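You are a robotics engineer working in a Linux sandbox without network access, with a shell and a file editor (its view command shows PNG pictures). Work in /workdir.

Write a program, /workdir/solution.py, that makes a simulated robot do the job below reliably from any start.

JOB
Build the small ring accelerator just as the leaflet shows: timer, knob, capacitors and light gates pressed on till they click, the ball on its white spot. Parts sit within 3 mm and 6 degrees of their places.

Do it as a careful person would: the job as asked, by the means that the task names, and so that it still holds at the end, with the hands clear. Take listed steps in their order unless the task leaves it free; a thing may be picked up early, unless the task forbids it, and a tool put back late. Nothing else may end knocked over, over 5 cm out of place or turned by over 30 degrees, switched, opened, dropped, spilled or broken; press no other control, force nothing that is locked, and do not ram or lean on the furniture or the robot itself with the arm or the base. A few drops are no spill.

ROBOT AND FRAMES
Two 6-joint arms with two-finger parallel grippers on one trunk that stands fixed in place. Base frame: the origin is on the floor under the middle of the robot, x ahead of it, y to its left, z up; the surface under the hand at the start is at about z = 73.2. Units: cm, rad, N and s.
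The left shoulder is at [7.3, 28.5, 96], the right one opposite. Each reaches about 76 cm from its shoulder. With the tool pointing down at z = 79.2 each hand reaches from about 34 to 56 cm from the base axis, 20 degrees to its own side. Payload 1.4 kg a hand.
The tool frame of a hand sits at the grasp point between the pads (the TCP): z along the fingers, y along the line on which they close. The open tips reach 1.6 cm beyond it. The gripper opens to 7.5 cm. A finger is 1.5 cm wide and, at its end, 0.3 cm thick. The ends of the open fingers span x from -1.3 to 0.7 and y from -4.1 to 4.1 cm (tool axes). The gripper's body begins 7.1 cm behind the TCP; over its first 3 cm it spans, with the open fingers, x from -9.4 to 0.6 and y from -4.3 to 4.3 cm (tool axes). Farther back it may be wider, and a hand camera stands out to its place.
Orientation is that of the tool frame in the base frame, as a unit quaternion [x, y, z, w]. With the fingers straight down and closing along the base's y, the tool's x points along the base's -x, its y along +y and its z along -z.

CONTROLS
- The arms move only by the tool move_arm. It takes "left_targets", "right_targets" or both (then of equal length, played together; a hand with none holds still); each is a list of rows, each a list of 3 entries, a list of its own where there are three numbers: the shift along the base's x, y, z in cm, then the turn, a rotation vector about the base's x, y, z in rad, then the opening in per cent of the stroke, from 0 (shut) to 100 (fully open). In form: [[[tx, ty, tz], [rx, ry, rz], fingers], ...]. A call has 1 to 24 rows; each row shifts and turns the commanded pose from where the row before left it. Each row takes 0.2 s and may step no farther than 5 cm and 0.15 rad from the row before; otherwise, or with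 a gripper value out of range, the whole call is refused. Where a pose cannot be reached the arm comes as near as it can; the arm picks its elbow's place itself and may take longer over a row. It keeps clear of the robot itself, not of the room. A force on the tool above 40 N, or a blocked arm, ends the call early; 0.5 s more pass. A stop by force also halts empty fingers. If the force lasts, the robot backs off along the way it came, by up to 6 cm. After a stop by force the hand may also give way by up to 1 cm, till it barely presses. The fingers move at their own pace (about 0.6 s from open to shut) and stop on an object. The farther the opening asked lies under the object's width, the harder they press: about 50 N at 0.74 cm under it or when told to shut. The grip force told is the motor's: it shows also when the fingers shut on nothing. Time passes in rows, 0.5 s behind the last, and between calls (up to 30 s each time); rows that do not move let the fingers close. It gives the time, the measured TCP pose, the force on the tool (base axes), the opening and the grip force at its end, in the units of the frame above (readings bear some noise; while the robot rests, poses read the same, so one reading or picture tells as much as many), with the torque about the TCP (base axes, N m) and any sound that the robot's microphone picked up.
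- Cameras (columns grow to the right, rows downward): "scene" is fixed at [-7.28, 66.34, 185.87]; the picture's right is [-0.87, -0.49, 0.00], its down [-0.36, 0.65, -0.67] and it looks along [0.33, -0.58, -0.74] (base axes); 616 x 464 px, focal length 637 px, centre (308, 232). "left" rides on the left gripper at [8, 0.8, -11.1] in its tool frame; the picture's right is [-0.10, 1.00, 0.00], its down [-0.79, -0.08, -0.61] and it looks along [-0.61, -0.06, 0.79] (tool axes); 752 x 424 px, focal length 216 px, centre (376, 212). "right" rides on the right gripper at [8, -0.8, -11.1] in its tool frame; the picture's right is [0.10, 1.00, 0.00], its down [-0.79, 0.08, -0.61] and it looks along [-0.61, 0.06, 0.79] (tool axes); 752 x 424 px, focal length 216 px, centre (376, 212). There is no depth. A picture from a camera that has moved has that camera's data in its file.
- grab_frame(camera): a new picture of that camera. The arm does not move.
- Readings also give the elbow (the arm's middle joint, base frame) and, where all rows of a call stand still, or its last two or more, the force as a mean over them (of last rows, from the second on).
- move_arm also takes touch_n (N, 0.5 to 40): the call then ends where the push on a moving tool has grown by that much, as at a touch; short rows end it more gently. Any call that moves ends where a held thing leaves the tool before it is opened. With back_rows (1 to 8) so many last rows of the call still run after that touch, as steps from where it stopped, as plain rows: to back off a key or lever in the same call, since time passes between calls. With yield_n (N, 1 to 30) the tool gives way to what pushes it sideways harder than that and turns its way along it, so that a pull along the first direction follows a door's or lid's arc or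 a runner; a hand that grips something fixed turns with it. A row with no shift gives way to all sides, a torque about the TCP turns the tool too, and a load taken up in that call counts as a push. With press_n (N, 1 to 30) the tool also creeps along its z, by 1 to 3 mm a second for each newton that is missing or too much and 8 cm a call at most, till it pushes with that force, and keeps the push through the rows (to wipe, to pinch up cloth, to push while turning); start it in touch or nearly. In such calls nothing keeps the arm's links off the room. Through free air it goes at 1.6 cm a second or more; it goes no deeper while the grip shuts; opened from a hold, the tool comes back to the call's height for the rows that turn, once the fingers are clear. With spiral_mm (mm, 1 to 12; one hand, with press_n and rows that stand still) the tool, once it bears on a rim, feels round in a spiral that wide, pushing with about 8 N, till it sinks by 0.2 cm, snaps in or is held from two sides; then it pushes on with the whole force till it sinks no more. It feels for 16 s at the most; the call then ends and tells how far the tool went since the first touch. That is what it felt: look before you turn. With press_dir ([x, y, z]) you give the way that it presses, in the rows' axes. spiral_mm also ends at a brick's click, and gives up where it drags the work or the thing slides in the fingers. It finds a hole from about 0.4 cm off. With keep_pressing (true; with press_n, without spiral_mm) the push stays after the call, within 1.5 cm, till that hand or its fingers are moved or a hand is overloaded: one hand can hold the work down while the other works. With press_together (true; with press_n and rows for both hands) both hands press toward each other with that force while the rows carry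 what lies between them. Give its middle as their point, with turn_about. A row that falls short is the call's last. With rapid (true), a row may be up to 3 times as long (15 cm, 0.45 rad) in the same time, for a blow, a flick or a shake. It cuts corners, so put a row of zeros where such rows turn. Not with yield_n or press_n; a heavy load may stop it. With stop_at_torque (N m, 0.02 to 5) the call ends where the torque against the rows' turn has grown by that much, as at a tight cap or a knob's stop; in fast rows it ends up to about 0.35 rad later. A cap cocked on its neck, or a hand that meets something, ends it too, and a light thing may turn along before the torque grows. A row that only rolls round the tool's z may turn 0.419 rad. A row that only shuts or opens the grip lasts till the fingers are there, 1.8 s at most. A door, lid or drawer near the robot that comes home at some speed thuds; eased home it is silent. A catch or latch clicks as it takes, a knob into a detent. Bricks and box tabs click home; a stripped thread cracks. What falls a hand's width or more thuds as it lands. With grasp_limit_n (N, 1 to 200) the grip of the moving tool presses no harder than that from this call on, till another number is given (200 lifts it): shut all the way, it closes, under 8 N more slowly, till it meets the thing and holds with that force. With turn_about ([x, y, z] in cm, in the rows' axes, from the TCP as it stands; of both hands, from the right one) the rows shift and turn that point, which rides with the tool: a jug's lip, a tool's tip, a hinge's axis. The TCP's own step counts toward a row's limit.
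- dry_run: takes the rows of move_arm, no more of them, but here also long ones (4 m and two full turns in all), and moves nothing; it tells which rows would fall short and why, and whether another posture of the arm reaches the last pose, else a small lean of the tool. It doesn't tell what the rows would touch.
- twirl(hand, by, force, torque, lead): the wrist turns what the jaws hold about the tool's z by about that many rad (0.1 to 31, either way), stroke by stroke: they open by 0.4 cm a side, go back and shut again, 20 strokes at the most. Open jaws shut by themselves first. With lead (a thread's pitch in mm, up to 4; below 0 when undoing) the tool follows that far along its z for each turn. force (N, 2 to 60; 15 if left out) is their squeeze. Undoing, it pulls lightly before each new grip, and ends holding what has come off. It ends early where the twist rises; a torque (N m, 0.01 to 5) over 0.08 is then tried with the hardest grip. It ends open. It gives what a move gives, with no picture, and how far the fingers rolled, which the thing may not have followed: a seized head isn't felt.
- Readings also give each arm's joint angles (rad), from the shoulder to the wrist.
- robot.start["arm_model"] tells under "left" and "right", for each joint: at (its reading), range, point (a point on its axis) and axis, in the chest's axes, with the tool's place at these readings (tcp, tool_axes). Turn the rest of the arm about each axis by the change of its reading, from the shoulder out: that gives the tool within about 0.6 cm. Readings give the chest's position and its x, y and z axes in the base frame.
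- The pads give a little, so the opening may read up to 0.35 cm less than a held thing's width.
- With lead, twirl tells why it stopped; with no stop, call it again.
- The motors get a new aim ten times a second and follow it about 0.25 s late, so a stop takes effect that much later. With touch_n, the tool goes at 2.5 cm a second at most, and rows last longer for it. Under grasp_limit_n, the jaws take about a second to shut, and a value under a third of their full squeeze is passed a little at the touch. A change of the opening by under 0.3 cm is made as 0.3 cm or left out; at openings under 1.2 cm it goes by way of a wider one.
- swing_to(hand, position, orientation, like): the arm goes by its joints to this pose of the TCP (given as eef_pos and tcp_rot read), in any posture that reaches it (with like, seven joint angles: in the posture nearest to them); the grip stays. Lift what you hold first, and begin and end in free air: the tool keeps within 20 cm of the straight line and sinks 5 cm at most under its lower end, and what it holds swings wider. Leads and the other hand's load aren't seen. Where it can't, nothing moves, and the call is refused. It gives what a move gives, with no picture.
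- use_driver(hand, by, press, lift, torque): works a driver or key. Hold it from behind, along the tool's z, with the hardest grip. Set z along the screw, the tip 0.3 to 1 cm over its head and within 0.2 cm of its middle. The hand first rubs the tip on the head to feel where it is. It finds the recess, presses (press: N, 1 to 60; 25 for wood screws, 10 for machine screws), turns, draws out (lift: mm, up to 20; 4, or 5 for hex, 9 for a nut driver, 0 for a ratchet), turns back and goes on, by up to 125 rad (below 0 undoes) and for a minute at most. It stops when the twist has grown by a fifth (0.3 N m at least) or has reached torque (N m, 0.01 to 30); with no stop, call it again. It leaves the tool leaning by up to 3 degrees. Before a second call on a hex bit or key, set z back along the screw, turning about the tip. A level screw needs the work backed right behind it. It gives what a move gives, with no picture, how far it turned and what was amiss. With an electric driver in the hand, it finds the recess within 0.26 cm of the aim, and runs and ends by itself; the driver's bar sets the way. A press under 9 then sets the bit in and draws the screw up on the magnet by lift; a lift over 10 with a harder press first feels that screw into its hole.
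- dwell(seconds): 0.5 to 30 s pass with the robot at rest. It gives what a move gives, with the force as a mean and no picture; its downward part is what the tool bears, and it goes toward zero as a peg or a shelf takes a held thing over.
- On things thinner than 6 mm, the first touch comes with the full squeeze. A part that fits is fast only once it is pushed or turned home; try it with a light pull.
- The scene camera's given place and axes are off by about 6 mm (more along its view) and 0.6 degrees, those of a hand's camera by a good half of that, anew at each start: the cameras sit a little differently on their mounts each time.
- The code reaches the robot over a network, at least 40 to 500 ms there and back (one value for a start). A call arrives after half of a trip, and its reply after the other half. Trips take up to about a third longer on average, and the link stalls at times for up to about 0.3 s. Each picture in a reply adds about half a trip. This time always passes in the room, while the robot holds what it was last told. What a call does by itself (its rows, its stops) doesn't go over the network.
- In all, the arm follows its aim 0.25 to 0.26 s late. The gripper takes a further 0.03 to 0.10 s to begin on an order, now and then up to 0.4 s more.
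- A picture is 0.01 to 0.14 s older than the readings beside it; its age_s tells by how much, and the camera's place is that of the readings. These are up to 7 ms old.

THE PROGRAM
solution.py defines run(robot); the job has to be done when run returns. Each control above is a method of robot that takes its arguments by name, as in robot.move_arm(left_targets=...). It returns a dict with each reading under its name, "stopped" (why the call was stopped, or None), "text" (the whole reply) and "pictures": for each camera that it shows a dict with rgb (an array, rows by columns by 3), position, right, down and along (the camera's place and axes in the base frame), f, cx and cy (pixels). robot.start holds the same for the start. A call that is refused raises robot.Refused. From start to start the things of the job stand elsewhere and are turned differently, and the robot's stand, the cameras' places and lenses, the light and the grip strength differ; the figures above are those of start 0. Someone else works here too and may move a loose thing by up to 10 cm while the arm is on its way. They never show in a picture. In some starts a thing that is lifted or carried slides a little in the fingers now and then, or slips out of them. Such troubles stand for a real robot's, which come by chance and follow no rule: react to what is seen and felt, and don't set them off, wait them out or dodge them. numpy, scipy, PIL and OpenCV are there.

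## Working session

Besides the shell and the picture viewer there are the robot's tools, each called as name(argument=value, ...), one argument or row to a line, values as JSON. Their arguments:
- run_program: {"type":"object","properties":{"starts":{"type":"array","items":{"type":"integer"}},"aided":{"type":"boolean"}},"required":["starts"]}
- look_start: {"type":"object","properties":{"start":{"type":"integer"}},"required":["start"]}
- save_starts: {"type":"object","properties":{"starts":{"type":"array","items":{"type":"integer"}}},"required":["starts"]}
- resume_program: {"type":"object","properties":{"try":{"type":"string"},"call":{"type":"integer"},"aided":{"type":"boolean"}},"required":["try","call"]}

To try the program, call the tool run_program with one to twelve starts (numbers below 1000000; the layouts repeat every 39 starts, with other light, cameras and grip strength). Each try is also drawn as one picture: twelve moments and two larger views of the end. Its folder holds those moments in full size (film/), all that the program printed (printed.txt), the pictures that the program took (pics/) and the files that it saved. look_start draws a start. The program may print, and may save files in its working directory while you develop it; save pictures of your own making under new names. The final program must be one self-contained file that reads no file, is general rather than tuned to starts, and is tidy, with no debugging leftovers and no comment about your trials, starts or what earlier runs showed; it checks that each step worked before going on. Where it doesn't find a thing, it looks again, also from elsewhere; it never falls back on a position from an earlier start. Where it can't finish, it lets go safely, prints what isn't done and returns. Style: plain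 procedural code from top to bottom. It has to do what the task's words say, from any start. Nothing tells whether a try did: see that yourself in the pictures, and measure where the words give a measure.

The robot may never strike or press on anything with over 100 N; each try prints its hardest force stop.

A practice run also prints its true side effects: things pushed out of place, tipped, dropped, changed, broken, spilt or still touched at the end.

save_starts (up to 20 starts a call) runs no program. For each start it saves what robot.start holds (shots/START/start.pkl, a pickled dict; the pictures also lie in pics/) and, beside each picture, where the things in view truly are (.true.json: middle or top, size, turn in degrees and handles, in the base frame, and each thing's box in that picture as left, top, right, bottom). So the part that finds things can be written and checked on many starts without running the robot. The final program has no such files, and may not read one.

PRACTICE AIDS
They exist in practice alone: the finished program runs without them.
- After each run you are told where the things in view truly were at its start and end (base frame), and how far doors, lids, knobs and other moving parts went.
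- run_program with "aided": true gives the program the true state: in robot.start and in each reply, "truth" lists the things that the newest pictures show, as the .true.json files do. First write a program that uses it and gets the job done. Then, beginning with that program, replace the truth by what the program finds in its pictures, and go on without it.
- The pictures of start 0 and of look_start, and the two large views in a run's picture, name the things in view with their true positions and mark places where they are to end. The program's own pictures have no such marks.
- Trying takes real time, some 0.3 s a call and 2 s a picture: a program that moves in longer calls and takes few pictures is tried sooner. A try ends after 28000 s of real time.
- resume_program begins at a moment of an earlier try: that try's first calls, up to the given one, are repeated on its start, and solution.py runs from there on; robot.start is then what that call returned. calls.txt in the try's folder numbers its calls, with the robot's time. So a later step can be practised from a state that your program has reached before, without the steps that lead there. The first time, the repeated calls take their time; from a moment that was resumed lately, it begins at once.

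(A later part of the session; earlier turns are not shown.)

```bash
cd /workdir && cat src/2_shapes.py
```

```text
# ---------------------------------------------------------------- shapes
# A shape is a set of edge samples, for fitting it to pictures, and of convex solids, for
# hidden edges, silhouettes and clearances. Patches are solids of another colour.

def sketch(step=0.2):
    return Record(samples=[], solids=[], patches=[], step=step)


def add_edge(s, a, b, weight=1.0, drawn=0, radius=0.0):
    """A straight edge, a drawn line or, with a radius, one flank of a cylinder."""
    a, b = np.array(a, float), np.array(b, float)
    n = max(1, round(norm(b - a) / s.step))
    for t in (np.arange(n) + 0.5) / n:
        s.samples.append(np.r_[a + (b - a) * t, unit(b - a), radius, drawn, weight])


def add_path(s, points, weight=1.0, closed=True):
    for a, b in zip(points, points[1:] + points[:1] if closed else points[1:]):
        add_edge(s, a, b, weight)


def add_arc(s, T, radius, start=0.0, end=2 * PI, weight=1.0, drawn=0):
    n = max(8, int((end - start) * radius / s.step))
    for at in T @ turn("z", start + (end - start) * (np.arange(n) + 0.5) / n) @ shift(x=radius):
        s.samples.append(np.r_[at[:3, 3], at[:3, 1], 0, drawn, weight])


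def rectangle(x0, x1, y0, y1, z):
    return [(x0, y0, z), (x1, y0, z), (x1, y1, z), (x0, y1, z)]


def block(x0, x1, y0, y1, z0, z1):
    return np.array(rectangle(x0, x1, y0, y1, z0) + rectangle(x0, x1, y0, y1, z1), float)


def cylinder(T, radius, height):
    ring = (turn("z", np.arange(12) * PI / 6) @ shift(x=radius))[:, :3, 3]
    return carry(T, np.r_[ring, ring + [0, 0, height]])


def add_box(s, *limits, foot=1.0, solid=True):
    corners = block(*limits)
    add_path(s, list(corners[:4]), foot)
    add_path(s, list(corners[4:]))
    for a, b in zip(corners[:4], corners[4:]):
        add_edge(s, a, b)
    if solid:
        s.solids.append(corners)


def add_drum(s, T, radius, height, top=1.0, foot=1.0, own_colour=True):
    add_arc(s, T, radius, weight=foot)
    add_arc(s, T @ shift(z=height), radius, weight=top)
    for side in (-1, 1):
        add_edge(s, *carry(T, [(0, 0, 0), (0, 0, height)]), radius=side * radius)
    s.solids.append(cylinder(T, radius, height))
    if not own_colour:
        s.patches.append((s.solids[-1], None))


def add_eyelet(s, x, y, radius, height):
    add_drum(s, shift(x, y), radius, height, foot=0.5)
    for z in (0, height):
        add_arc(s, shift(x, y, z), 0.325)


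def finished(s):
    rows = np.array([row for row in s.samples if row[8] > 0]).reshape(-1, 9)
    planes = [np.unique(ConvexHull(solid).equations.round(5), axis=0) for solid in s.solids]
    return Record(points=rows[:, :3], tangents=rows[:, 3:6], traits=rows[:, 6:] * [1, 1, s.step],
                  solids=s.solids, planes=planes, patches=s.patches)


def joined(members):
    """One shape from several, each with its pose."""
    return Record(points=np.concatenate([carry(T, s.points) for s, T in members]),
                  tangents=np.concatenate([s.tangents @ T[:3, :3].T for s, T in members]),
                  traits=np.concatenate([s.traits for s, _ in members]),
                  solids=[carry(T, solid) for s, T in members for solid in s.solids],
                  planes=[planes @ inverse(T) for s, T in members for planes in s.planes], patches=[])


BOARD_HALF, MAT_HALF = (17.6, 12.8), (19.41, 49.92)
PINS = [(a * x, b * y) for x, y in ((3.8, 10.7), (6.2, 10.7), (15.7, 1.2)) for a in (-1, 1) for b in (-1, 1)]
PIN_HEIGHT, SOCKET_HEIGHT, TRACK_HEIGHT, EYELET_HEIGHT, TIMER_HEIGHT, SHAFT_X = 1.9, 0.6, 2.57, 0.57, 2.35, 1.94


def board_shape(outline_only=False):
    s = sketch(0.3)
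    x, y = BOARD_HALF
    add_box(s, -x, x, -y, y, MAT_TOP - BOARD_TOP, 0, foot=0)
    if outline_only:
        return finished(s)
    for side in (-1, 1):
        for radius in (6.32, 9.72):
            add_edge(s, (-5, side * radius, 0), (5, side * radius, 0), drawn=1)
            add_arc(s, shift(x=5 * side) @ turn("z", -side * PI / 2), radius, 0, PI, drawn=1)
        add_path(s, rectangle(-2.18, 2.18, side * 10.83, side * 12.2, 0))
    for pin in PINS:
        add_drum(s, shift(*pin), 0.3, PIN_HEIGHT - 0.3, top=0, foot=0)
        s.solids[-1] = cylinder(shift(*pin), 0.3, PIN_HEIGHT)
    for x, half in ((0, 3.56), (-7.6, 1.46), (7.6, 1.46)):
        x0, x1, y = x - half, x + half, 2.36
        add_box(s, x0, x1, -y, y, 0, SOCKET_HEIGHT, solid=False)
        add_box(s, x0 + 0.3, x1 - 0.3, 0.3 - y, y - 0.3, 0, SOCKET_HEIGHT, solid=False)
        for wall in ((x0, x0 + 0.3, -y, y), (x1 - 0.3, x1, -y, y), (x0, x1, -y, 0.3 - y), (x0, x1, y - 0.3, y)):
            s.solids.append(block(*wall, 0, SOCKET_HEIGHT))
    return finished(s)


def mat_shape():
    s = sketch(1.0)
    x, y = MAT_HALF
    add_path(s, rectangle(-x, x, -y, y, 0))
    return finished(s)


PROFILE = [(-1.6, 0), (-1.6, TRACK_HEIGHT), (-0.78, TRACK_HEIGHT), (-0.44, 1.92),
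           (0.44, 1.92), (0.78, TRACK_HEIGHT), (1.6, TRACK_HEIGHT), (1.6, 0)]
PROFILE_WEIGHTS = (0.5, 1, 1, 0.5, 0.5, 1, 1, 0.5)


def track_solids(a, b):
    """The two walls and the floor of the track between two of its cross-sections."""
    return [np.array([end[i] for end in (a, b) for i in piece]) for piece in ((0, 1, 2, 3), (4, 5, 6, 7), (0, 3, 4, 7))]


def coil_shape():
    s = sketch()
    axis = shift(z=2.6) @ turn("y", PI / 2)
    for side in (-1, 1):
        inner, outer = ([(side * x, y, z) for y, z in PROFILE] for x in (1.8, 4.95))
        add_path(s, outer)
        for a, b, weight in zip(inner, outer, PROFILE_WEIGHTS):
            add_edge(s, a, b, weight)
        s.solids += track_solids(inner, outer) + [block(side * 3.8 - 0.55, side * 3.8 + 0.55, -2.3, -1.6, 0, EYELET_HEIGHT)]
        add_drum(s, axis @ shift(z=side * 1.5), 2.3, side * 0.3)
        add_eyelet(s, side * 3.8, -2.7, 0.88, EYELET_HEIGHT)
        add_drum(s, shift(-3.5, side * 1.21, TRACK_HEIGHT), 0.17, 0.55, top=0, foot=0, own_colour=False)
    add_drum(s, axis @ shift(z=-1.5), 2.0, 3.0, top=0, foot=0, own_colour=False)
    return finished(s)


def curve_shape():
    """A quarter circle of track, with its origin in its own middle."""
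    s = sketch()
    angles = np.linspace(0.0075, PI / 2 - 0.0075, 13)
    for (y, z), weight in zip(PROFILE, PROFILE_WEIGHTS):
        add_arc(s, shift(z=z), 8 + y, angles[0], angles[-1], weight)
    sections = [list(carry(T, [(8 + y, 0, z) for y, z in PROFILE])) for T in turn("z", angles)]
    for a, b in zip(sections, sections[1:]):
        s.solids += track_solids(a, b)
    for end, order in ((0, [0, 1, 2]), (-1, [1, 0, 2])):
        add_path(s, sections[end])
        add_eyelet(s, *np.array([10.7, 1.2])[order[:2]], 0.88, EYELET_HEIGHT)
        s.solids.append(block(9.4, 10.3, 0.65, 1.75, 0, EYELET_HEIGHT)[:, order])
    return joined([(finished(s), inverse(CURVE_MIDDLE))])


CURVE_MIDDLE = turn("z", PI / 4) @ shift(x=8)


def clip_shape():
    s = sketch(0.15)
    add_box(s, -0.6, 0.6, -0.72, 0.72, 0, 3.28, foot=0.5)
    for side in (-1, 1):
        add_eyelet(s, side * 1.2, 0, 0.82, 0.72)
    return finished(s)


def gate_shape():
    s = sketch(0.15)
    add_box(s, -0.65, 0.65, -1.7, 1.7, 1.36, 2.78)
    add_arc(s, shift(z=2.81), 0.28, weight=0.5)
    s.patches.append((cylinder(shift(z=2.8), 0.4, 0), None))
    for side in (-1, 1):
        add_box(s, -0.62, 0.62, side * 0.82, side * 1.69, 0.91, 1.36)
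        add_drum(s, shift(y=side * 1.21), 0.41, 0.91, top=0)
    return finished(s)


def capacitor_shape():
    s = sketch()
    add_box(s, -1.1, 1.1, -2, 2, 0, 3.4)
    s.patches += [(np.array(rectangle(-0.7, 0.7, -1.6, 1.6, 3.4)), None)]
    return finished(s)


def timer_shape():
    s = sketch()
    add_box(s, -3.2, 3.2, -2, 2, 0, TIMER_HEIGHT, foot=0.7)
    display = rectangle(-2.8, 0.6, -0.4, 1.2, TIMER_HEIGHT)
    add_path(s, display)
    s.patches += [(np.array(rectangle(-2.8, 0.6, -1.7, -0.6, TIMER_HEIGHT)), None), (np.array(display), (0, 0, 1))]
    add_drum(s, shift(SHAFT_X, 0, TIMER_HEIGHT), 0.6, 0.23, foot=0, own_colour=False)
    add_drum(s, shift(SHAFT_X, 0, TIMER_HEIGHT + 0.23), 0.27, 1.2, top=0, foot=0, own_colour=False)
    return finished(s)


def knob_shape():
    s = sketch(0.12)
    add_drum(s, shift(), 0.97, 1.7, foot=0.7)
    s.patches.append((cylinder(shift(), 0.3, 0), (0, 0, -1)))
    return finished(s)


BALL_RADIUS = 0.7


def ball_shape():
    """The bright part of the mirror ball. Each sample stands for the outline in one direction."""
    s = sketch(0.12)
    directions = [(turn("z", 2.4 * k) @ turn("y", np.arccos(1 - (k + 0.5) / 30)))[:3, 2] for k in range(60)]
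    s.samples = [np.r_[0, 0, 0.22, d, 0.52, 2, 0.6] for d in directions]
    s.solids.append(0.54 * np.array(directions) + [0, 0, 0.22])
    return finished(s)


def disc_shape():
    s = sketch()
    add_drum(s, shift(), 2.1, 0.7, foot=0.5)
    return finished(s)


FINGER_TIP = 1.55
FINGER_SECTIONS = np.array([(FINGER_TIP, -0.73, 0.3), (-1.1, -2.55, 0.76), (-4.9, -5.2, 2.35), (-6.2, -9.4, 2.55)])


def finger_shape(side):
    """One finger in the tool's frame with the gripper shut; sections are z, far x and thickness."""
    s = sketch(0.15)
    flank = [(0.6, side * y, z) for z, _, y in FINGER_SECTIONS]
    add_path(s, flank, closed=False)
    add_path(s, [(0.6, side * 0.33, -5.35), (0.6, -side * 0.06, FINGER_TIP), flank[0]], closed=False)
    add_path(s, [(0.6, -side * 0.06, FINGER_TIP), (-0.73, 0, FINGER_TIP), (-4.71, 0, -4.3)], closed=False)
    sections = [rectangle(x, 0.6, side * 0.02, side * y, z) for z, x, y in FINGER_SECTIONS]
    for section in sections[1:]:
        section[1] = (0.6, side * 0.3, section[1][2])
    s.solids = [np.array(a + b) for a, b in zip(sections, sections[1:])]
    return finished(s)


def palm_shape():
    s = sketch()
    s.solids = [block(-9.4, 0.6, -4.7, 4.7, -10.1, -6.0), cylinder(shift(-4.4, 0, -22), 3.4, 12)]
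    return finished(s)


FINGERS = {side: finger_shape(side) for side in (-1, 1)}
PALM = palm_shape()
BARE_BOARD = board_shape()
MAT_EDGE = mat_shape()


def gripper_shape(opening):
    return joined([(PALM, shift())] + [(FINGERS[side], shift(y=side * opening / 2)) for side in (-1, 1)])


# ---------------------------------------------------------------- the kit

def rest_pose(shape, middle, down):
    """How a shape comes to lie when it is laid with this direction down, its middle over the origin."""
    corners = np.concatenate(shape.solids)
    planes = ConvexHull(corners).equations
    down = unit(np.array(down, float))
    for _ in range(9):
        down = planes[(-(planes @ np.r_[middle, 1]) / np.maximum(planes[:, :3] @ down, 1e-9)).argmin(), :3]
    level = np.eye(3)[abs(down).argmin()]
    T = pose((0, 0, 0), [np.cross(np.cross(down, level), down), np.cross(level, down), -down]) @ shift(*-np.array(middle))
    return shift(z=-carry(T, corners)[:, 2].min()) @ T


def pinches(axis, width, spots, cost=0.0, frame=np.eye(4), step=10):
    """Grasps across an axis at some spots, from all round it: tool pose, width and cost."""
    across = {"x": turn("z", PI / 2), "y": shift(), "z": turn("x", PI / 2)}[axis]
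    return [(frame @ shift(*spot) @ across @ turn("x", flip) @ turn("y", angle) @ shift(x, 0, depth - FINGER_TIP), width, cost + extra)
            for spot in spots for flip in (0, PI) for angle in np.arange(0, 360, step) * DEG
            for x, depth, extra in ((0.25, 0.9, 0), (0.15, 0.5, 0.3), (-0.15, 0.4, 0.6))]


def make_kind(name, colour, shape, middle, grasps, places, turns=1, downs=((0, 0, -1),), engage=0.0, clicks=False, drop=0.0):
    """A kind of part. It looks the same after so many turns about z, and goes home over the length engage."""
    others = [down for down in np.r_[np.eye(3), -np.eye(3)[2 * (turns > 1):]] if tuple(down) not in downs]
    tools, widths, costs = (np.array(column) for column in zip(*grasps)) if grasps else ([], [], [])
    return Record(name=name, colour=colour, shape=shape, middle=np.array(middle, float), places=places,
                  tools=tools, widths=widths, costs=costs, twins=turn("z", np.arange(turns) * 2 * PI / turns),
                  rests=[rest_pose(shape, middle, down) for down in [*downs, *others]], usual_rests=len(downs),
                  radius=norm(np.concatenate(shape.solids) - middle).max(), engage=engage, clicks=clicks, drop=drop)


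def coil_kind(colour, yaw):
    grasps = (pinches("y", 4.6, [(0, 0, 2.9)]) + pinches("y", 3.2, [(-3.1, 0, 1.8), (3.1, 0, 1.8)], 1.5)
              + pinches("z", 4.6, [(0, 0, 2.6)], 1))
    return make_kind(colour + " coil", colour, coil_shape(), (0, -0.1, 2.0), grasps, [turn("z", yaw) @ shift(y=-8)], engage=PIN_HEIGHT)


def curve_kind():
    grasps = []
    for angle, cost in ((0, 0), (-15, 0.7), (15, 0.7), (-30, 1.8), (30, 1.8)):
        frame = shift(x=-8) @ turn("z", angle * DEG) @ shift(x=8)
        grasps += pinches("x", 3.2, [(0, 0, 1.5)], cost, frame)
    places = [shift(x) @ turn("z", k * PI / 2) @ CURVE_MIDDLE for k, x in enumerate((5, -5, -5, 5))]
    return make_kind("track curve", "grey", curve_shape(), (-0.7, 0, 1.2), grasps + pinches("z", TRACK_HEIGHT, [(0, 0, 1.3)], 1),
                     places, engage=TRACK_HEIGHT)


def ball_kind():
    kind = make_kind("ball", "pale", ball_shape(), (0, 0, 0), [], [shift(3.5, -8, 1.92 + BALL_RADIUS)], 24, drop=0.6)
    kind.tools = np.array([turn("y", PI) @ shift(x, 0, depth - FINGER_TIP) for x, depth in ((0.05, 0.38), (-0.25, 0.3))])
    kind.widths, kind.costs = np.full(2, 2 * BALL_RADIUS), np.array([0, 1.5])
    kind.twins = np.concatenate([kind.twins @ turn("y", pitch * DEG) for pitch in range(-50, 31, 10)])
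    kind.rests = [shift(z=BALL_RADIUS)]
    return kind


SIDEWAYS = ((1, 0, 0), (0, 0, -1))
TIMER = make_kind("timer", "purple", timer_shape(), (0, 0, 1.2),
                  pinches("y", 4, [(0, 0, 1.6)]) + pinches("y", 4, [(-1.5, 0, 1.6), (1.5, 0, 1.6)], 1)
                  + pinches("x", 6.4, [(0, 0, 1.6)], 1) + pinches("z", TIMER_HEIGHT, [(-0.5, 0, 1.2)], 1),
                  [shift()], engage=SOCKET_HEIGHT, clicks=True)
CAPACITOR = make_kind("capacitor", "red", capacitor_shape(), (0, 0, 1.7),
                      pinches("y", 4, [(0, 0, 1.8)]) + pinches("y", 4, [(x, 0, z) for x in (-0.5, 0.5) for z in (1.8, 2.6)], 0.3, step=5)
                      + pinches("x", 2.2, [(0, 0, 2.2)]) + pinches("z", 3.4, [(0, 0, 1.7)], 0.3),
                      [shift(x=-7.6), shift(x=7.6)], 2, SIDEWAYS, SOCKET_HEIGHT, True)
KNOB = make_kind("knob", "pale", knob_shape(), (0, 0, 0.85), pinches("y", 1.94, [(0, 0, 1.1)]) + pinches("z", 1.7, [(0, 0, 0.85)], 1),
                 [shift(SHAFT_X, 0, TIMER_HEIGHT + 0.23)], 24, engage=1.2, clicks=True)
ORANGE_COIL, BLUE_COIL, CURVE, BALL = coil_kind("orange", 0), coil_kind("blue", PI), curve_kind(), ball_kind()
CLIP = make_kind("lock clip", "yellow", clip_shape(), (0, 0, 1.2),
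                 pinches("x", 1.2, [(0, 0, 2.4)]) + pinches("y", 1.44, [(0, 0, 2.4)]) + pinches("x", 1.2, [(0, 0, 2.8)], 0.3)
                 + pinches("y", 1.44, [(0, 0, 2.85)], 0.3) + pinches("z", 3.28, [(0, 0, 1.64)], 1),
                 [shift(x, y, EYELET_HEIGHT) @ turn("z", 0 if y else PI / 2)
                  for x, y in ((-5, -10.7), (5, -10.7), (-5, 10.7), (5, 10.7), (-15.7, 0), (15.7, 0))],
                 2, engage=PIN_HEIGHT - EYELET_HEIGHT)
GATE = make_kind("light gate", "dark", gate_shape(), (0, 0, 1.75),
                 pinches("y", 3.4, [(0, 0, 2.05)]) + pinches("y", 3.4, [(x, 0, 2.15) for x in (-0.45, -0.2, 0.2, 0.45)], 0.4, step=5)
                 + pinches("x", 1.3, [(0, 0, 2.2)]) + pinches("z", 2.78, [(x, y, 1.39) for x in (-0.3, 0.3) for y in (-1.21, 1.21)], 2),
                 [shift(-3.5, -8, TRACK_HEIGHT), shift(3.5, 8, TRACK_HEIGHT)], 2, SIDEWAYS, 0.55, True)
DISC = make_kind("green disc", "lime", disc_shape(), (0, 0, 0.3), [], [], 24)
STEPS = [TIMER, CAPACITOR, KNOB, BLUE_COIL, ORANGE_COIL, CURVE, CLIP, GATE, BALL]
```

```bash
cd /workdir && cat src/3_fit.py
```

```text
# ---------------------------------------------------------------- fitting shapes to pictures
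# A search is a list of (reach, tolerance) in pixels, from coarse to fine.

NARROW = ((4, 1.5), (3, 1), (3, 0.7))
MEDIUM = ((8, 4), (5, 2)) + NARROW[1:]
WIDE = ((20, 8), (12, 5)) + MEDIUM


def project(view, points):
    """The pixels of points in the camera's frame."""
    return points[..., :2] / np.maximum(points[..., 2:], 1e-3) * view.focal + view.centre


def inside(view, pixels, border=0):
    return ((pixels >= border) & (pixels <= view.size - 1 - border)).all(-1)


def hidden(shape, eye, points, margin):
    """Which of the points the shape, grown by the margin, hides from the eye."""
    rays = points - eye
    lengths, directions = norm(rays), unit(rays)
    result = np.zeros(len(points), bool)
    for solid, planes in zip(shape.solids, shape.planes):
        middle = solid.mean(0) - eye
        radius = norm(solid - eye - middle).max() + 2 * max(margin, 0)
        along = directions @ middle
        k = np.flatnonzero((middle @ middle - along ** 2 < radius ** 2) & (along - radius < lengths) & ~result)
        if len(k):
            rate = rays[k] @ planes[:, :3].T
            cut = (margin - planes[:, 3] - planes[:, :3] @ eye) / np.where(abs(rate) < 1e-9, 1e-9, rate)
            entering = rate <= -1e-9
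            result[k] = np.where(entering, cut, 0).max(1).clip(0) < np.where(entering, 1, cut).min(1).clip(None, 1)
    return result


def outline(shape, eye):
    """The samples and their tangents, with those of round faces moved to the outline."""
    sight = eye - shape.points
    tangents = shape.tangents.copy()
    ball = shape.traits[:, 1] == 2
    tangents[ball] = unit(np.cross(tangents[ball], sight[ball]))
    sight -= tangents * (sight * tangents).sum(1, keepdims=True)
    radius = shape.traits[:, :1]
    sine = (abs(radius) / np.maximum(norm(sight), 1e-6)[:, None]).clip(0, 1)
    sight = unit(sight)
    return shape.points + abs(radius) * sine * sight + radius * np.sqrt(1 - sine ** 2) * np.cross(tangents, sight), tangents


def visible_edges(view, shape, T, screens=()):
    """The samples in sight when the shape has pose T in the camera's frame; screens may hide them."""
    eye = inverse(T)[:3, 3]
    points, tangents = outline(shape, eye)
    seen = carry(T, points)
    k = np.flatnonzero((seen[:, 2] > 2) & inside(view, project(view, seen), 5))
    for screen, at in screens:
        back = inverse(at)
        k = k[~hidden(screen, back[:3, 3], carry(back, seen[k]), 0.12)]
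    k = k[~hidden(shape, eye, points[k], -0.025)]
    pixels = project(view, seen[k])
    along = 100 * (project(view, seen[k] + 0.01 * tangents[k] @ T[:3, :3].T) - pixels)
    weights = np.minimum(norm(along) * shape.traits[k, 2] / 3, 1)
    return Record(pose=T, points=points[k], pixels=pixels, normals=unit(along[:, ::-1] * [-1, 1]),
                  weights=weights, drawn=shape.traits[k, 1] == 1)


def pixels_at(image, at):
    return cv2.remap(image, at.astype(np.float32), None, cv2.INTER_LINEAR, borderMode=cv2.BORDER_REPLICATE)


def peaks(response, steps, scale):
    """The offsets and the strengths of the four highest peaks in each row."""
    a, b, c = response[:, :-2], response[:, 1:-1], response[:, 2:]
    offsets = steps[1:-1] + 0.5 * (steps[1] - steps[0]) * (a - c) / np.minimum(a - 2 * b + c, -1e-6)
    strengths = np.where((b > a) & (b >= c), b, 0) / scale
    best = np.argsort(-strengths, axis=1)[:, :4]
    return np.take_along_axis(offsets, best, 1), np.take_along_axis(strengths, best, 1)


def edge_candidates(image, edges, reach):
    """The edges of an image that lie across each sample."""
    steps = np.arange(-reach - 2, reach + 2.01, 0.5)
    profile = 0
    for aside in (-1, 0, 1):
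        centres = edges.pixels + aside * edges.normals[:, ::-1] * [1, -1]
        at = (centres[:, None] + steps[:, None] * edges.normals[:, None]).astype(np.float32)
        profile = profile + cv2.remap(image, at, None, cv2.INTER_CUBIC, borderMode=cv2.BORDER_REPLICATE) / 3
    slope = norm(profile[:, 5:-3] + profile[:, 6:-2] - profile[:, 3:-5] - profile[:, 2:-6]) / 3
    light = profile.sum(2)
    before, here, after = light[:, :-8], light[:, 4:-4], light[:, 8:]
    dip = 0.3 * ((np.minimum(before, after) - here).clip(0) + (before + after - 2 * here).clip(0))
    level = (light[:, 3:-7] + light[:, 7:-3]) / 6
    return peaks(np.where(edges.drawn[:, None], dip, slope), steps[4:-4], 2.2 * level + 0.03)


def fit_edges(view, shape, T, doubt, screens=(), search=MEDIUM, start=None, finder=None):
    """Fits a shape whose pose in the camera's frame is T with covariance doubt.

    Gives the fitted pose, the share of the edges that were found, and what they tell of the pose.
    """
    prior = np.linalg.inv(doubt)
    fit = Record(pose=T if start is None else start, score=0.0, information=np.zeros((6, 6)), support=0.0)
    for reach, tolerance in search:
        edges = visible_edges(view, shape, fit.pose, screens)
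        if len(edges.points) < 8:
            return Record(pose=T, score=0.0, information=np.zeros((6, 6)), support=0.0)
        offsets, strengths = (finder or partial(edge_candidates, view.light))(edges, reach)
        merit = np.sqrt(np.minimum(strengths / 0.15, 1).clip(0)) * (strengths > 0.012)
        rows = np.arange(len(offsets))
        for _ in range(5):
            seen = carry(fit.pose, edges.points)
            misses = offsets - ((project(view, seen) - edges.pixels) * edges.normals).sum(1)[:, None]
            match = merit * np.exp(-0.5 * np.minimum((misses / tolerance) ** 2, 50))
            best = match.argmax(1)
            weights = edges.weights * match[rows, best]
            depth = seen[:, 2:]
            pull = np.c_[edges.normals, -(edges.normals * seen[:, :2]).sum(1, keepdims=True) / depth]
            pull = (pull * view.focal / depth) @ fit.pose[:3, :3]
            jacobian = np.c_[pull, np.cross(edges.points, pull)]
            weighted = jacobian.T * weights / max(tolerance, 1) ** 2
            fit.information = weighted @ jacobian
            step = np.linalg.solve(fit.information + prior, weighted @ misses[rows, best] - prior @ gap(T, fit.pose))
            fit.pose = fit.pose @ nudge(step)
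        fit.support = weights.sum()
        fit.score = fit.support / edges.weights.sum()
    return fit


def convex_mask(view, solids, T, mask, value=1, corner=(0, 0)):
    """Paints solids, with pose T in the camera's frame, into a mask that begins at a corner of the picture."""
    for solid in solids:
        seen = carry(T, solid)
        if seen[:, 2].max() > 1:
            seen[:, 2] = seen[:, 2].clip(1)
            hull = cv2.convexHull(np.round((project(view, seen) - corner) * 16).astype(np.int32))
            cv2.fillConvexPoly(mask, hull, value, cv2.LINE_8, 4)
    return mask


def grown(mask, radius):
    return cv2.dilate(mask, cv2.getStructuringElement(cv2.MORPH_ELLIPSE, (2 * radius + 1,) * 2))


def camera_of(picture):
    return pose(picture["position"], np.transpose([picture["right"], picture["down"], picture["along"]]))


def make_view(arm, picture):
    """A hand camera's picture in linear light, with its calibrated pose."""
    rgb = np.asarray(picture["rgb"])[:, :, :3]
    q = solve_joints(arm, inverse(arm.base) @ camera_of(picture) @ inverse(arm.stated_mount))
    return Record(arm=arm, q=q, pose=camera_at(arm, q), opening=arm.opening, shades=None, gripper=None,
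                  light=cv2.GaussianBlur((rgb.astype(np.float32) / 255) ** 2.2, (0, 0), 0.5),
                  focal=picture["f"], centre=np.array([picture["cx"], picture["cy"]]) - 0.5,
                  size=np.array(rgb.shape[1::-1]))


def gripper_screen(view):
    return gripper_shape(view.opening), inverse(calibration(view.arm)[1])


def gripper_mask(view):
    if view.gripper is None:
        shape, T = gripper_screen(view)
        view.gripper = grown(convex_mask(view, shape.solids, T, np.zeros(view.size[::-1], np.uint8)), 3) > 0
    return view.gripper


CELL = 0.5
GROUND_X, GROUND_Y = np.meshgrid(np.arange(5, 90, CELL), np.arange(-105, 80, CELL))


def ground_map(view, image, z):
    """The image as it lies on the level plane at z, and where that plane is in good sight."""
    seen = carry(inverse(view.pose), np.dstack([GROUND_X, GROUND_Y, np.full(GROUND_X.shape, z)]))
    at = project(view, seen).clip(-9, 9999).astype(np.float32)
    shown = cv2.remap((~gripper_mask(view)).astype(np.uint8), at, None, cv2.INTER_NEAREST) > 0
    steep = norm(seen) < 2.8 * (view.pose[2, 3] - z)
    return cv2.remap(image, at, None, cv2.INTER_NEAREST), shown & steep & (seen[..., 2] > 1)


def balanced(inner, outer):
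    return inner / inner.sum() - outer / outer.sum()


def best_place(ground, pattern, yaws, allowed):
    """The score and the pose at which a pattern, a function of x and y, best matches a ground map."""
    x, y = np.meshgrid(*[np.arange(-52, 53) * CELL] * 2)
    best = (-np.inf, None)
    for yaw in yaws:
        template = pattern(x * np.cos(yaw) + y * np.sin(yaw), y * np.cos(yaw) - x * np.sin(yaw))
        scores = np.where(allowed, cv2.filter2D(ground, -1, template, borderType=cv2.BORDER_CONSTANT), -1)
        at = np.unravel_index(scores.argmax(), scores.shape)
        if scores[at] > best[0]:
            best = scores[at], shift(GROUND_X[at], GROUND_Y[at]) @ turn("z", yaw)
    return best


# ---------------------------------------------------------------- calibration
# One Kalman filter holds both arms' errors and the places of the board and the mat.

def find_camera_mount(arm, view):
    """Places the camera relative to the fingers that it shows."""
    shape, T = gripper_screen(view)
    doubt = spread(0.5, 0.45 * DEG)
    fit = fit_edges(view, shape, T, restated(doubt, inverse(T)), search=WIDE)
    if fit.score > 0.5:
        arm.mount = inverse(fit.pose)
        information = adjoint(arm.mount).T @ fit.information @ adjoint(arm.mount) / 4
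        mount = arm.slot[12:18]
        world.doubt[np.ix_(mount, mount)] = np.linalg.inv(np.linalg.inv(doubt) + information) + spread(0.02, 0.05 * DEG)


def forecast(view, landmark, state):
    """A landmark's pose in the camera's frame, and how it depends on the filter's state."""
    def seen(x):
        return inverse(camera_at(view.arm, view.q, x)) @ landmark_pose(landmark, x)

    T = seen(state)
    jacobian = np.zeros((6, len(state)))
    for k in np.r_[view.arm.slot, landmark.slot]:
        other = state.copy()
        other[k] += 1e-4
        jacobian[:, k] = gap(T, seen(other)) / 1e-4
    return T, jacobian


def arm_noise(T):
    """What the calibration cannot explain, for a thing with pose T in the camera's frame."""
    return restated(spread(0.06, 0.13 * DEG), inverse(T))


def learn(view, landmark, fit):
    """Updates the filter with a fit of a landmark, unless the two disagree."""
    noise = np.linalg.inv(fit.information + np.eye(6) * 1e-3) + arm_noise(fit.pose)
    state = world.state
    for _ in range(3):
        T, jacobian = forecast(view, landmark, state)
        surprise = gap(T, fit.pose) + jacobian @ (state - world.state)
        weight = np.linalg.inv(jacobian @ world.doubt @ jacobian.T + noise)
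        gain = world.doubt @ jacobian.T @ weight
        state = world.state + gain @ surprise
    note("learn", view.arm.name, "mat" if landmark is MAT else "board", round(fit.score, 2), round(fit.support), "chi", round(surprise @ weight @ surprise, 1), state[landmark.slot])
    if surprise @ weight @ surprise > 60:
        return False
    world.state = state
    world.doubt = world.doubt - gain @ jacobian @ world.doubt
    world.doubt = (world.doubt + world.doubt.T) / 2 + np.diag(np.r_[ERROR_SPREAD, ERROR_SPREAD, np.zeros(6)] * 0.004) ** 2
    view.pose = camera_at(view.arm, view.q)
    return True


def unsettle(landmark, length, angle):
    """Allows for a landmark lying elsewhere than the filter has it."""
    world.doubt[landmark.slot, landmark.slot] += np.square([length, length, angle])


def expected(view, landmark):
    T, jacobian = forecast(view, landmark, world.state)
    return T, jacobian @ world.doubt @ jacobian.T + arm_noise(T)


def warmth_of(view):
    """Redness against greenness, which tells wood from mat whatever the shadows."""
    red, green, _ = np.moveaxis(cv2.GaussianBlur(view.light, (0, 0), 1) + 0.004, 2, 0)
    return np.log(red / green).clip(-0.5, 0.5)


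def warm_edges(view):
    return partial(edge_candidates, np.dstack([warmth_of(view) + 1] * 3))


def track_mat(view, screens):
    """Calibrates on the edges of the mat, as far as they are in sight."""
    T, doubt = expected(view, MAT)
    rough = fit_edges(view, MAT_EDGE, T, 6 * doubt, screens, WIDE[1:3], finder=warm_edges(view))
    fit = fit_edges(view, MAT_EDGE, rough.pose, restated(spread(0.5, 2 * DEG), inverse(T)), screens, NARROW[1:])
    return fit.score > 0.75 and fit.support > 25 and learn(view, MAT, fit)


def track_board(view, screens=()):
    """Fits the board, with what is built on it, near its known place; None if it is not there."""
    T, doubt = expected(view, BOARD)
    screens = [gripper_screen(view), *screens]
    for widen, search in ((2, MEDIUM), (30, WIDE)):
        rough = fit_edges(view, world.built, T, widen * doubt, screens, search)
        fit = fit_edges(view, world.built, rough.pose, spread(0.5, 2 * DEG), screens, NARROW[1:])
        show("board", view, world.built, fit, screens)
        if fit.score > 0.42 and fit.support > 40 and learn(view, BOARD, fit):
            return fit
    return None


def search_board(view):
    """Looks for the board anywhere in the view: a wooden rectangle with mat around it."""
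    ground, shown = ground_map(view, warmth_of(view), BOARD_TOP)

    def plank(x, y):
        beyond = np.maximum(abs(x) - BOARD_HALF[0], abs(y) - BOARD_HALF[1])
        return balanced(beyond < 0, (beyond > 0) & (beyond < 3))

    score, place = best_place(ground * shown, plank, np.arange(0, PI, 3 * DEG), shown)
    note("board search", score)
    if score < 0.25:
        return None
    T, screens = inverse(view.pose) @ shift(z=BOARD_TOP) @ place, [gripper_screen(view)]
    doubt = spread(2.0, 4 * DEG)
    rough = fit_edges(view, board_shape(True), T, doubt, screens, WIDE[:3], finder=warm_edges(view))
    if world.board_known and (inverse(view.pose @ rough.pose) @ board_pose())[0, 0] < 0:
        rough.pose = rough.pose @ turn("z", PI)
    fit = max((fit_edges(view, world.built, rough.pose, doubt, screens, search) for search in (WIDE[1:], MEDIUM)),
              key=lambda f: f.score)
    show("search", view, world.built, fit, screens)
    if fit.score < 0.52 or fit.support < 150:
        return None
    if not world.board_known:
        marks = project(view, carry(fit.pose, [(x, y, 0) for x in (-1.6, -0.8, 0, 0.8, 1.6) for y in (11.5, -11.5)]))
        u, v = marks.round().astype(int).clip(0, view.size - 1).T
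        signs = (colour_mask(view, "blue")[v, u] * 1 - colour_mask(view, "orange")[v, u]) * inside(view, marks)
        vote = signs[::2].sum() - signs[1::2].sum()
        if abs(vote) < 3:
            return None
        if vote < 0:
            fit = fit_edges(view, world.built, fit.pose @ turn("z", PI), doubt, screens, NARROW)
    elif learn(view, BOARD, fit):
        return fit
    T = view.pose @ fit.pose
    world.state[BOARD.slot] = T[0, 3], T[1, 3], np.arctan2(T[1, 0], T[0, 0])
    unsettle(BOARD, 10, 0.3)
    return fit if learn(view, BOARD, fit) else None
```

```bash
cd /workdir && cat src/4_find.py
```

```text
# ---------------------------------------------------------------- finding things by colour
# A colour is three ranges: of log(red / green), of log(blue / green) and of log brightness,
# after the picture has been balanced on the mat.

MAT_COLOUR = np.array([68, 90, 77]) / 255
COLOURS = {"mat": ((-0.55, -0.15), (-0.35, -0.04), (-2.4, 0)), "lime": ((-2, -0.55), (-2, -0.25), (-2, 1)),
           "blue": ((-2, -0.2), (0.24, 2), (-3, 1)), "purple": ((0.08, 1), (0.22, 2), (-3, 1)),
           "red": ((0.5, 3), (-0.34, 0.3), (-3, 1)), "orange": ((0.38, 1.1), (-3, -0.42), (-3, 1)),
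           "yellow": ((-0.12, 0.34), (-3, -0.66), (-3, 1)), "grey": ((-0.2, 0.04), (0.02, 0.25), (-2.2, -0.3)),
           "dark": ((-0.15, 0.28), (-0.13, 0.25), (-5, -1.3)), "pale": ((-0.13, 0.075), (-0.08, 0.09), (-0.95, 1)),
           "table": ((0.07, 0.3), (-0.27, -0.06), (-1.2, 1))}


def colour_mask(view, colour, shadow=0.0):
    """The pixels of a colour, which may lie in a shadow so deep."""
    if view.shades is None:
        logs = np.log(cv2.GaussianBlur(view.light, (0, 0), 0.6) + 0.002) / 2.2
        red, green, blue = np.moveaxis(logs, 2, 0)
        mat = (abs(green - red - 0.3) < 0.15) & (abs(green - blue - 0.17) < 0.12)
        if mat.sum() > 6000:
            view.arm.balance = (np.log(MAT_COLOUR) - np.median(logs[mat][::7], 0)).astype(np.float32)
        logs += view.arm.balance
        view.shades = np.dstack([logs[..., 0] - logs[..., 1], logs[..., 2] - logs[..., 1], logs.max(2)])
    low, high = np.transpose(COLOURS[colour])
    return cv2.inRange(view.shades, low - [0, 0, shadow], high) > 0


def seen_share(views, colour, unseen=0.0):
    """For each cell of the table, the share of the views that show this colour there."""
    maps = [ground_map(view, colour_mask(view, colour).astype(np.uint8), MAT_TOP) for view in views]
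    hits, looks = sum(found * shown.astype(int) for found, shown in maps), sum(shown.astype(int) for _, shown in maps)
    return np.where(looks, hits / np.maximum(looks, 1), unseen).astype(np.float32)


def find_mat(views):
    """Finds the mat, calibrates on its edges, and gives its front, back, right and left limit."""
    size = [round(2 * half / CELL) | 1 for half in MAT_HALF]
    cover = cv2.blur(seen_share(views, "mat", 0.5), size, borderType=cv2.BORDER_CONSTANT)
    at = np.unravel_index(cover.argmax(), cover.shape)
    world.state[MAT.slot] = GROUND_X[at], GROUND_Y[at], 0
    if sum(track_mat(view, screens_of(view)) for view in views) < 3:
        raise Trouble("the mat is not to be found")
    for view in views:
        view.pose = camera_at(view.arm, view.q)
    return [middle + side * half for middle, half in zip(world.state[MAT.slot], MAT_HALF) for side in (-1, 1)]


def find_fixtures(views):
    """The foot of the leaflet and the middles of the spools on either side of it."""
    behind = (GROUND_X > world.mat[1] - 2) & (GROUND_X < world.mat[1] + 24)
    white, table = seen_share(views, "pale"), seen_share(views, "table")

    def foot(x, y):
        face, before = (x > 0) & (x < 3) & (abs(y) < 21), (x < 0) & (x > -3) & (abs(y) < 21)
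        return balanced(face, before | ((x > -1) & (x < 2) & (abs(abs(y) - 22.5) < 1.5)))

    _, leaflet = best_place(white, foot, np.arange(-16, 17, 2) * DEG, behind & (GROUND_X < world.mat[1] + 14))
    spools = []
    for side in (-1, 1):
        beside = behind & (side * (GROUND_Y - leaflet[1, 3]) > 28) & (GROUND_X > world.mat[1] + 9)
        beside &= (GROUND_Y > world.mat[2]) & (GROUND_Y < world.mat[3] + 5)
        spools.append(best_place(1 - table.clip(0, 0.5) * 2, lambda x, y: balanced(
            (x < 2) & (np.hypot(x, y) < 10), (x < 2) & (abs(np.hypot(x, y) - 11.5) < 1.5)), [0], beside)[1])
    return leaflet, spools


def on_mat(x, y, margin=0.0):
    x0, y0, yaw = world.state[MAT.slot]
    x, y = x - x0, y - y0
    return (abs(x + yaw * y) < MAT_HALF[0] - margin) & (abs(y - yaw * x) < MAT_HALF[1] - margin)


def on_board(x, y, margin=0.0):
    return (abs(carry(inverse(board_pose()), [(x, y, 0)])[0, :2]) + margin < BOARD_HALF).all()


def ground_height(x, y):
    """The height of what lies under a part: the board, the mat or the bare table."""
    if on_board(x, y):
        return BOARD_TOP
    return MAT_TOP if on_mat(x, y, -0.5) else MAT_TOP - MAT_THICKNESS


def middle_of(kind, T):
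    return carry(T, [kind.middle])[..., 0, :]


def resting_doubt(kind, T, length):
    """What is known of a part that lies about near this pose, as a covariance in its own frame."""
    x, y, z = middle_of(kind, T)
    if on_board(x, y, -0.8 * kind.radius):
        height, tilt = 0.7, 12 * DEG
    elif on_mat(x, y, -kind.radius) and not on_mat(x, y, kind.radius):
        height, tilt = 0.2, 4 * DEG
    else:
        height, tilt = 0.15, 0.8 * DEG
    return restated(spread((length, length, height), (tilt, tilt, 15 * DEG)), inverse(T) @ shift(x, y, z))


def silhouette(view, kind, T):
    """Where a part with pose T in the camera's frame shows its colour and where it does not, and their corner."""
    pixels = project(view, carry(T, np.concatenate(kind.shape.solids))).clip(-200, view.size + 200)
    rim = int(np.clip(0.45 * view.focal / middle_of(kind, T)[2], 3, 7))
    corner = np.floor(pixels.min(0)).astype(int) - rim - 1
    size = np.ceil(pixels.max(0)).astype(int) + rim + 2 - corner
    mask = convex_mask(view, kind.shape.solids, T, np.zeros(size[::-1], np.uint8), 1, corner)
    mask[(grown(mask, rim) > 0) & (mask == 0)] = 2
    for patch, normal in kind.shape.patches:
        if normal is None or (T[:3, :3] @ normal) @ carry(T, patch)[0] < 0:
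            convex_mask(view, [patch], T, mask, 0 if normal is None else 2, corner)
    return (mask == 1).astype(np.float32), (mask == 2).astype(np.float32), corner


def evidence_of(view, colour, unknown, shadow=0.0):
    """1 where the picture shows the colour, 0 where it does not, and in between where it cannot tell."""
    return np.where(unknown, 0.45, colour_mask(view, colour, shadow)).astype(np.float32)


def likeness(view, kind, T, evidence, reach):
    """How well a part's silhouette fits the colour when it may slide by some pixels, and by which it slides."""
    if middle_of(kind, T)[2] < 4:
        return 0.0, np.zeros(2)
    body, rim, corner = silhouette(view, kind, T)
    window = cv2.warpAffine(evidence, np.c_[np.eye(2), reach - corner].astype(float), np.add(body.shape[::-1], 2 * reach).tolist(),
                            flags=cv2.INTER_NEAREST, borderValue=0.45)
    extra = cv2.matchTemplate((window == 1).astype(np.float32), rim, cv2.TM_CCORR)
    scores = cv2.matchTemplate(window, body, cv2.TM_CCORR) / (body.sum() + extra + 1)
    return float(scores.max()), np.array(np.unravel_index(scores.argmax(), scores.shape))[::-1] - reach


def point_under(view, pixel, z):
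    ray = view.pose[:3, :3] @ np.r_[(pixel - view.centre) / view.focal, 1]
    return view.pose[:3, 3] + ray * (z - view.pose[2, 3]) / min(ray[2], -1e-3)


def slid(view, kind, T, pixels):
    """The pose, moved along the table so that it shows so many pixels away."""
    middle = middle_of(kind, T)
    there = point_under(view, project(view, carry(inverse(view.pose), [middle]))[0] + pixels, middle[2])
    return shift(*(there - middle)) @ T


def colour_candidates(view, kind, evidence, edges, reach):
    """Where the part's colour ends, across each sample of its silhouette."""
    body, rim, corner = silhouette(view, kind, edges.pose)
    near = edges.pixels[:, None] - corner + np.array([[-2], [2]]) * edges.normals[:, None]
    inward = pixels_at(body, near) * pixels_at(rim, near)[:, ::-1]
    steps = np.arange(-reach - 3, reach + 3.01)
    profile = pixels_at(evidence, edges.pixels[:, None] + steps[:, None] * edges.normals[:, None])
    fall = (profile[:, :-4] + profile[:, 1:-3] - profile[:, 3:-1] - profile[:, 4:]) / 2
    return peaks((inward[:, :1] - inward[:, 1:]) * fall - 0.6, steps[2:-2], 2.0)


def lamp_vote(view, kind, T):
    """1 if the red lamp of a light gate shows where this pose has it, -1 if it ought to but does not."""
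    lamp = carry(T, [(0, 0, 2.85)])[0]
    pixel = project(view, lamp)
    if kind is not GATE or unit(lamp) @ T[:3, 2] > -0.15 or not inside(view, pixel, 4):
        return 0
    u, v = pixel.round().astype(int)
    red, blue, _ = np.moveaxis(view.shades[v - 2:v + 3, u - 2:u + 3], 2, 0)
    return 0 if gripper_mask(view)[v, u] else 1 if (red + blue.clip(None, 0)).max() > 0.25 else -1


def rated(view, kind, fit, doubt, evidence):
    """Adds to a fit its covariance, how well the colour matches, and its merit on the whole."""
    fit.doubt = np.linalg.inv(np.linalg.inv(doubt) + fit.information)
    fit.match = likeness(view, kind, fit.pose, evidence, 1)[0]
    fit.merit = fit.match + 0.4 * fit.score + 0.06 * lamp_vote(view, kind, fit.pose)
    return fit


def fit_part(view, kind, T, doubt, evidence, screens, start=None):
    """Fits a part near pose T in the camera's frame: roughly by its colour, then finely by its edges."""
    scale = view.focal / max(middle_of(kind, T)[2], 5)
    search = [(int(reach * scale) + 3, reach * scale / 2 + 1) for reach in (0.9, 0.4)]
    rough = fit_edges(view, kind.shape, T, doubt, (), search, start, partial(colour_candidates, view, kind, evidence))
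    return rated(view, kind, fit_edges(view, kind.shape, T, doubt, screens, NARROW, rough.pose), doubt, evidence)


def fit_resting(view, kind, T, evidence, screens):
    """Fits a part that lies about near pose T."""
    fit = fit_part(view, kind, inverse(view.pose) @ T, resting_doubt(kind, T, 1.0), evidence, screens)
    fit.pose = view.pose @ fit.pose
    return fit


def search_part(view, kind, evidence, pixel, reach, screens, any_rest):
    """The best of all ways in which a part may lie near a pixel."""
    back, found = inverse(view.pose), []
    for rests in (kind.rests[:kind.usual_rests], kind.rests[kind.usual_rests:] if any_rest else []):
        tries = []
        for rest in rests:
            x, y, _ = point_under(view, pixel, MAT_TOP + middle_of(kind, rest)[2])
            yaws = np.arange(0, 360 / (len(kind.twins) if abs(rest[2, 2]) > 0.9 else 1), 15) * DEG
            poses = shift(x, y, ground_height(x, y)) @ turn("z", yaws) @ rest
            matches, slides = zip(*(likeness(view, kind, back @ T, evidence, reach) for T in poses))
            best = matches >= np.maximum(np.roll(matches, 1), np.roll(matches, -1)).clip(0.35)
            tries += [(matches[k], slid(view, kind, poses[k], slides[k])) for k in np.flatnonzero(best)]
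        fits = [fit_resting(view, kind, T, evidence, screens) for _, T in sorted(tries, key=lambda t: -t[0])[:5]]
        for fit in fits:
            fit.merit -= 0.05 * bool(found)
        found += fits
        if found and max(fit.match for fit in found) > 0.8:
            break
    return max(found, key=lambda fit: fit.merit, default=None)


def screens_of(view, part=None, before=np.inf):
    """The gripper, what is built, and the loose parts other than this one that lie no farther than a distance."""
    back = inverse(view.pose)
    screens = [gripper_screen(view), (world.built, back @ board_pose())]
    for other in world.parts:
        if other is not part and other.pose is not None:
            if norm(middle_of(other.kind, back @ other.pose)) < before or other.kind.colour == part.kind.colour:
                screens.append((other.kind.shape, back @ other.pose))
    if view.arm.load not in (None, part):
        screens.append((view.arm.load.kind.shape, inverse(calibration(view.arm)[1]) @ view.arm.in_hand))
    return screens


def covered(view, screens, bare_board=False):
    """The pixels that these things cover, without the flat of the board unless that is asked for."""
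    mask = np.zeros(view.size[::-1], np.uint8)
    for shape, T in screens:
        convex_mask(view, shape.solids[shape is world.built and not bare_board:], T, mask)
    return grown(mask, 2) > 0


def may_lie_at(x, y):
    """Whether a part can lie there, on the table before or between the fixtures."""
    front, back, right, left = world.mat
    cell = ((np.array([x, y]) - RELIEF_CORNER) / GRAIN).astype(int).clip(0, np.subtract(RELIEF_SIZE, 1))
    return front - 3 < x < back + 20 and right - 3.5 < y < left + 6 + 0.4 * (x - front) and (world.fixed[tuple(cell)] < 77 or x < back)


def in_sight(eye, spot):
    """Whether the fixtures leave the view from the eye to a spot free."""
    return headroom(world.fixed, np.linspace(eye, spot + 3 * unit(eye - spot), 30, axis=-2)) > 0


def sightings(view, kind, steepness, part=None):
    """Parts of a kind that the view shows apart from the known ones, at no flatter an angle than this."""
    screens = screens_of(view, part)
    unknown = covered(view, screens)
    evidence = evidence_of(view, kind.colour, unknown)
    count, _, boxes, centres = cv2.connectedComponentsWithStats(
        cv2.morphologyEx((evidence == 1).astype(np.uint8), cv2.MORPH_CLOSE, np.ones((3, 3))))
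    found = []
    for (_, _, width, height, area), centre in zip(boxes[1:], centres[1:]):
        spot = point_under(view, centre, MAT_TOP + 1)
        sight = spot - view.pose[:3, 3]
        scale = view.focal / (sight @ view.pose[:3, 2])
        if -unit(sight)[2] < steepness or scale < 9 * steepness - 1.5 or not may_lie_at(*spot[:2]):
            continue
        size = kind.radius * scale
        if 0.25 < area / size ** 2 < 12 and in_sight(view.pose[:3, 3], spot):
            reach = int(0.3 * size + abs(max(width, height) / 2 - 0.8 * size)) + 2
            fit = search_part(view, kind, evidence, centre, reach, screens[:1], kind.name in world.upset)
            if fit and fit.match > 0.5:
                show("seen_" + kind.colour, view, kind.shape, Record(pose=inverse(view.pose) @ fit.pose, score=fit.match))
                found.append(fit)
    return found


def shows(view, spot):
    seen = carry(inverse(view.pose), [spot])[0]
    pixel = project(view, seen)
    return (seen[2] > 4 and inside(view, pixel, 15) and not gripper_mask(view)[tuple(pixel[::-1].astype(int))]
            and in_sight(view.pose[:3, 3], spot))


def agreement(views, kind, T):
    """How well the three best views bear out that a part lies there."""
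    ranked = []
    for view in views:
        if shows(view, middle_of(kind, T)):
            ranked.append((norm(middle_of(kind, T) - view.pose[:3, 3]) ** 2 / (view.pose[2, 3] - MAT_TOP), view))
    matches = [likeness(view, kind, inverse(view.pose) @ T, evidence_of(view, kind.colour, gripper_mask(view)), 3)[0]
               for _, view in sorted(ranked, key=lambda pair: pair[0])[:3]]
    return np.mean(matches + matches[:1]) if matches else 0.0


def note_print(view, part):
    """Weighs which end of a capacitor bears the print, which is its top, and turns its pose to suit."""
    T, red = inverse(view.pose) @ part.pose, colour_mask(view, "red")
    x, y = (grid.ravel() for grid in np.meshgrid(np.linspace(-0.55, 0.55, 9), np.linspace(-1.3, 1.3, 19)))
    for z, side in ((3.4, 1), (0, -1)):
        points = carry(T, np.c_[x, y, np.full(len(x), z)])
        pixels = project(view, points)
        facing = -side * unit(points.mean(0)) @ T[:3, 2]
        if facing > 0.3 and points[:, 2].min() > 3 and inside(view, pixels).all():
            u, v = pixels.round().astype(int).T
            if not covered(view, screens_of(view, part, norm(points.mean(0))))[v, u].any():
                part.top_known += side * np.clip((0.85 - red[v, u].mean()) / 0.15, -1, 1) * (facing * view.focal / points[0, 2] / 10) ** 2
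    if part.top_known < 0:
        part.top_known *= -1
        flip = shift(z=3.4) @ turn("x", PI)
        part.pose, part.doubt = part.pose @ flip, restated(part.doubt, flip)


def lost_parts():
    return [part for part in world.parts if part.pose is None and part.place is None and all(arm.load is not part for arm in world.arms)]


def collect(views, kind):
    """Gives poses to those parts of a kind that have none, as far as the views show them."""
    for steepness, least in ((0.8, 0.72), (0.62, 0.68), (0.62, 0.55), (0.4, 0.55)):
        for view in views:
            missing = [part for part in lost_parts() if part.kind is kind]
            if not missing:
                return
            fits = sightings(view, kind, steepness)
            for fit in fits:
                fit.match = agreement(views, kind, fit.pose)
                note("seen", kind.name, middle_of(kind, fit.pose), round(fit.merit, 2), round(fit.match, 2))
            for part, fit in zip(missing, sorted((fit for fit in fits if fit.match > least), key=lambda fit: -fit.match)):
                if all(other.pose is None or norm(middle_of(other.kind, other.pose) - middle_of(kind, fit.pose)) > 1.5 for other in world.parts):
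                    part.pose, part.doubt, part.top_known, part.match = fit.pose, fit.doubt, 0.0, fit.match
```

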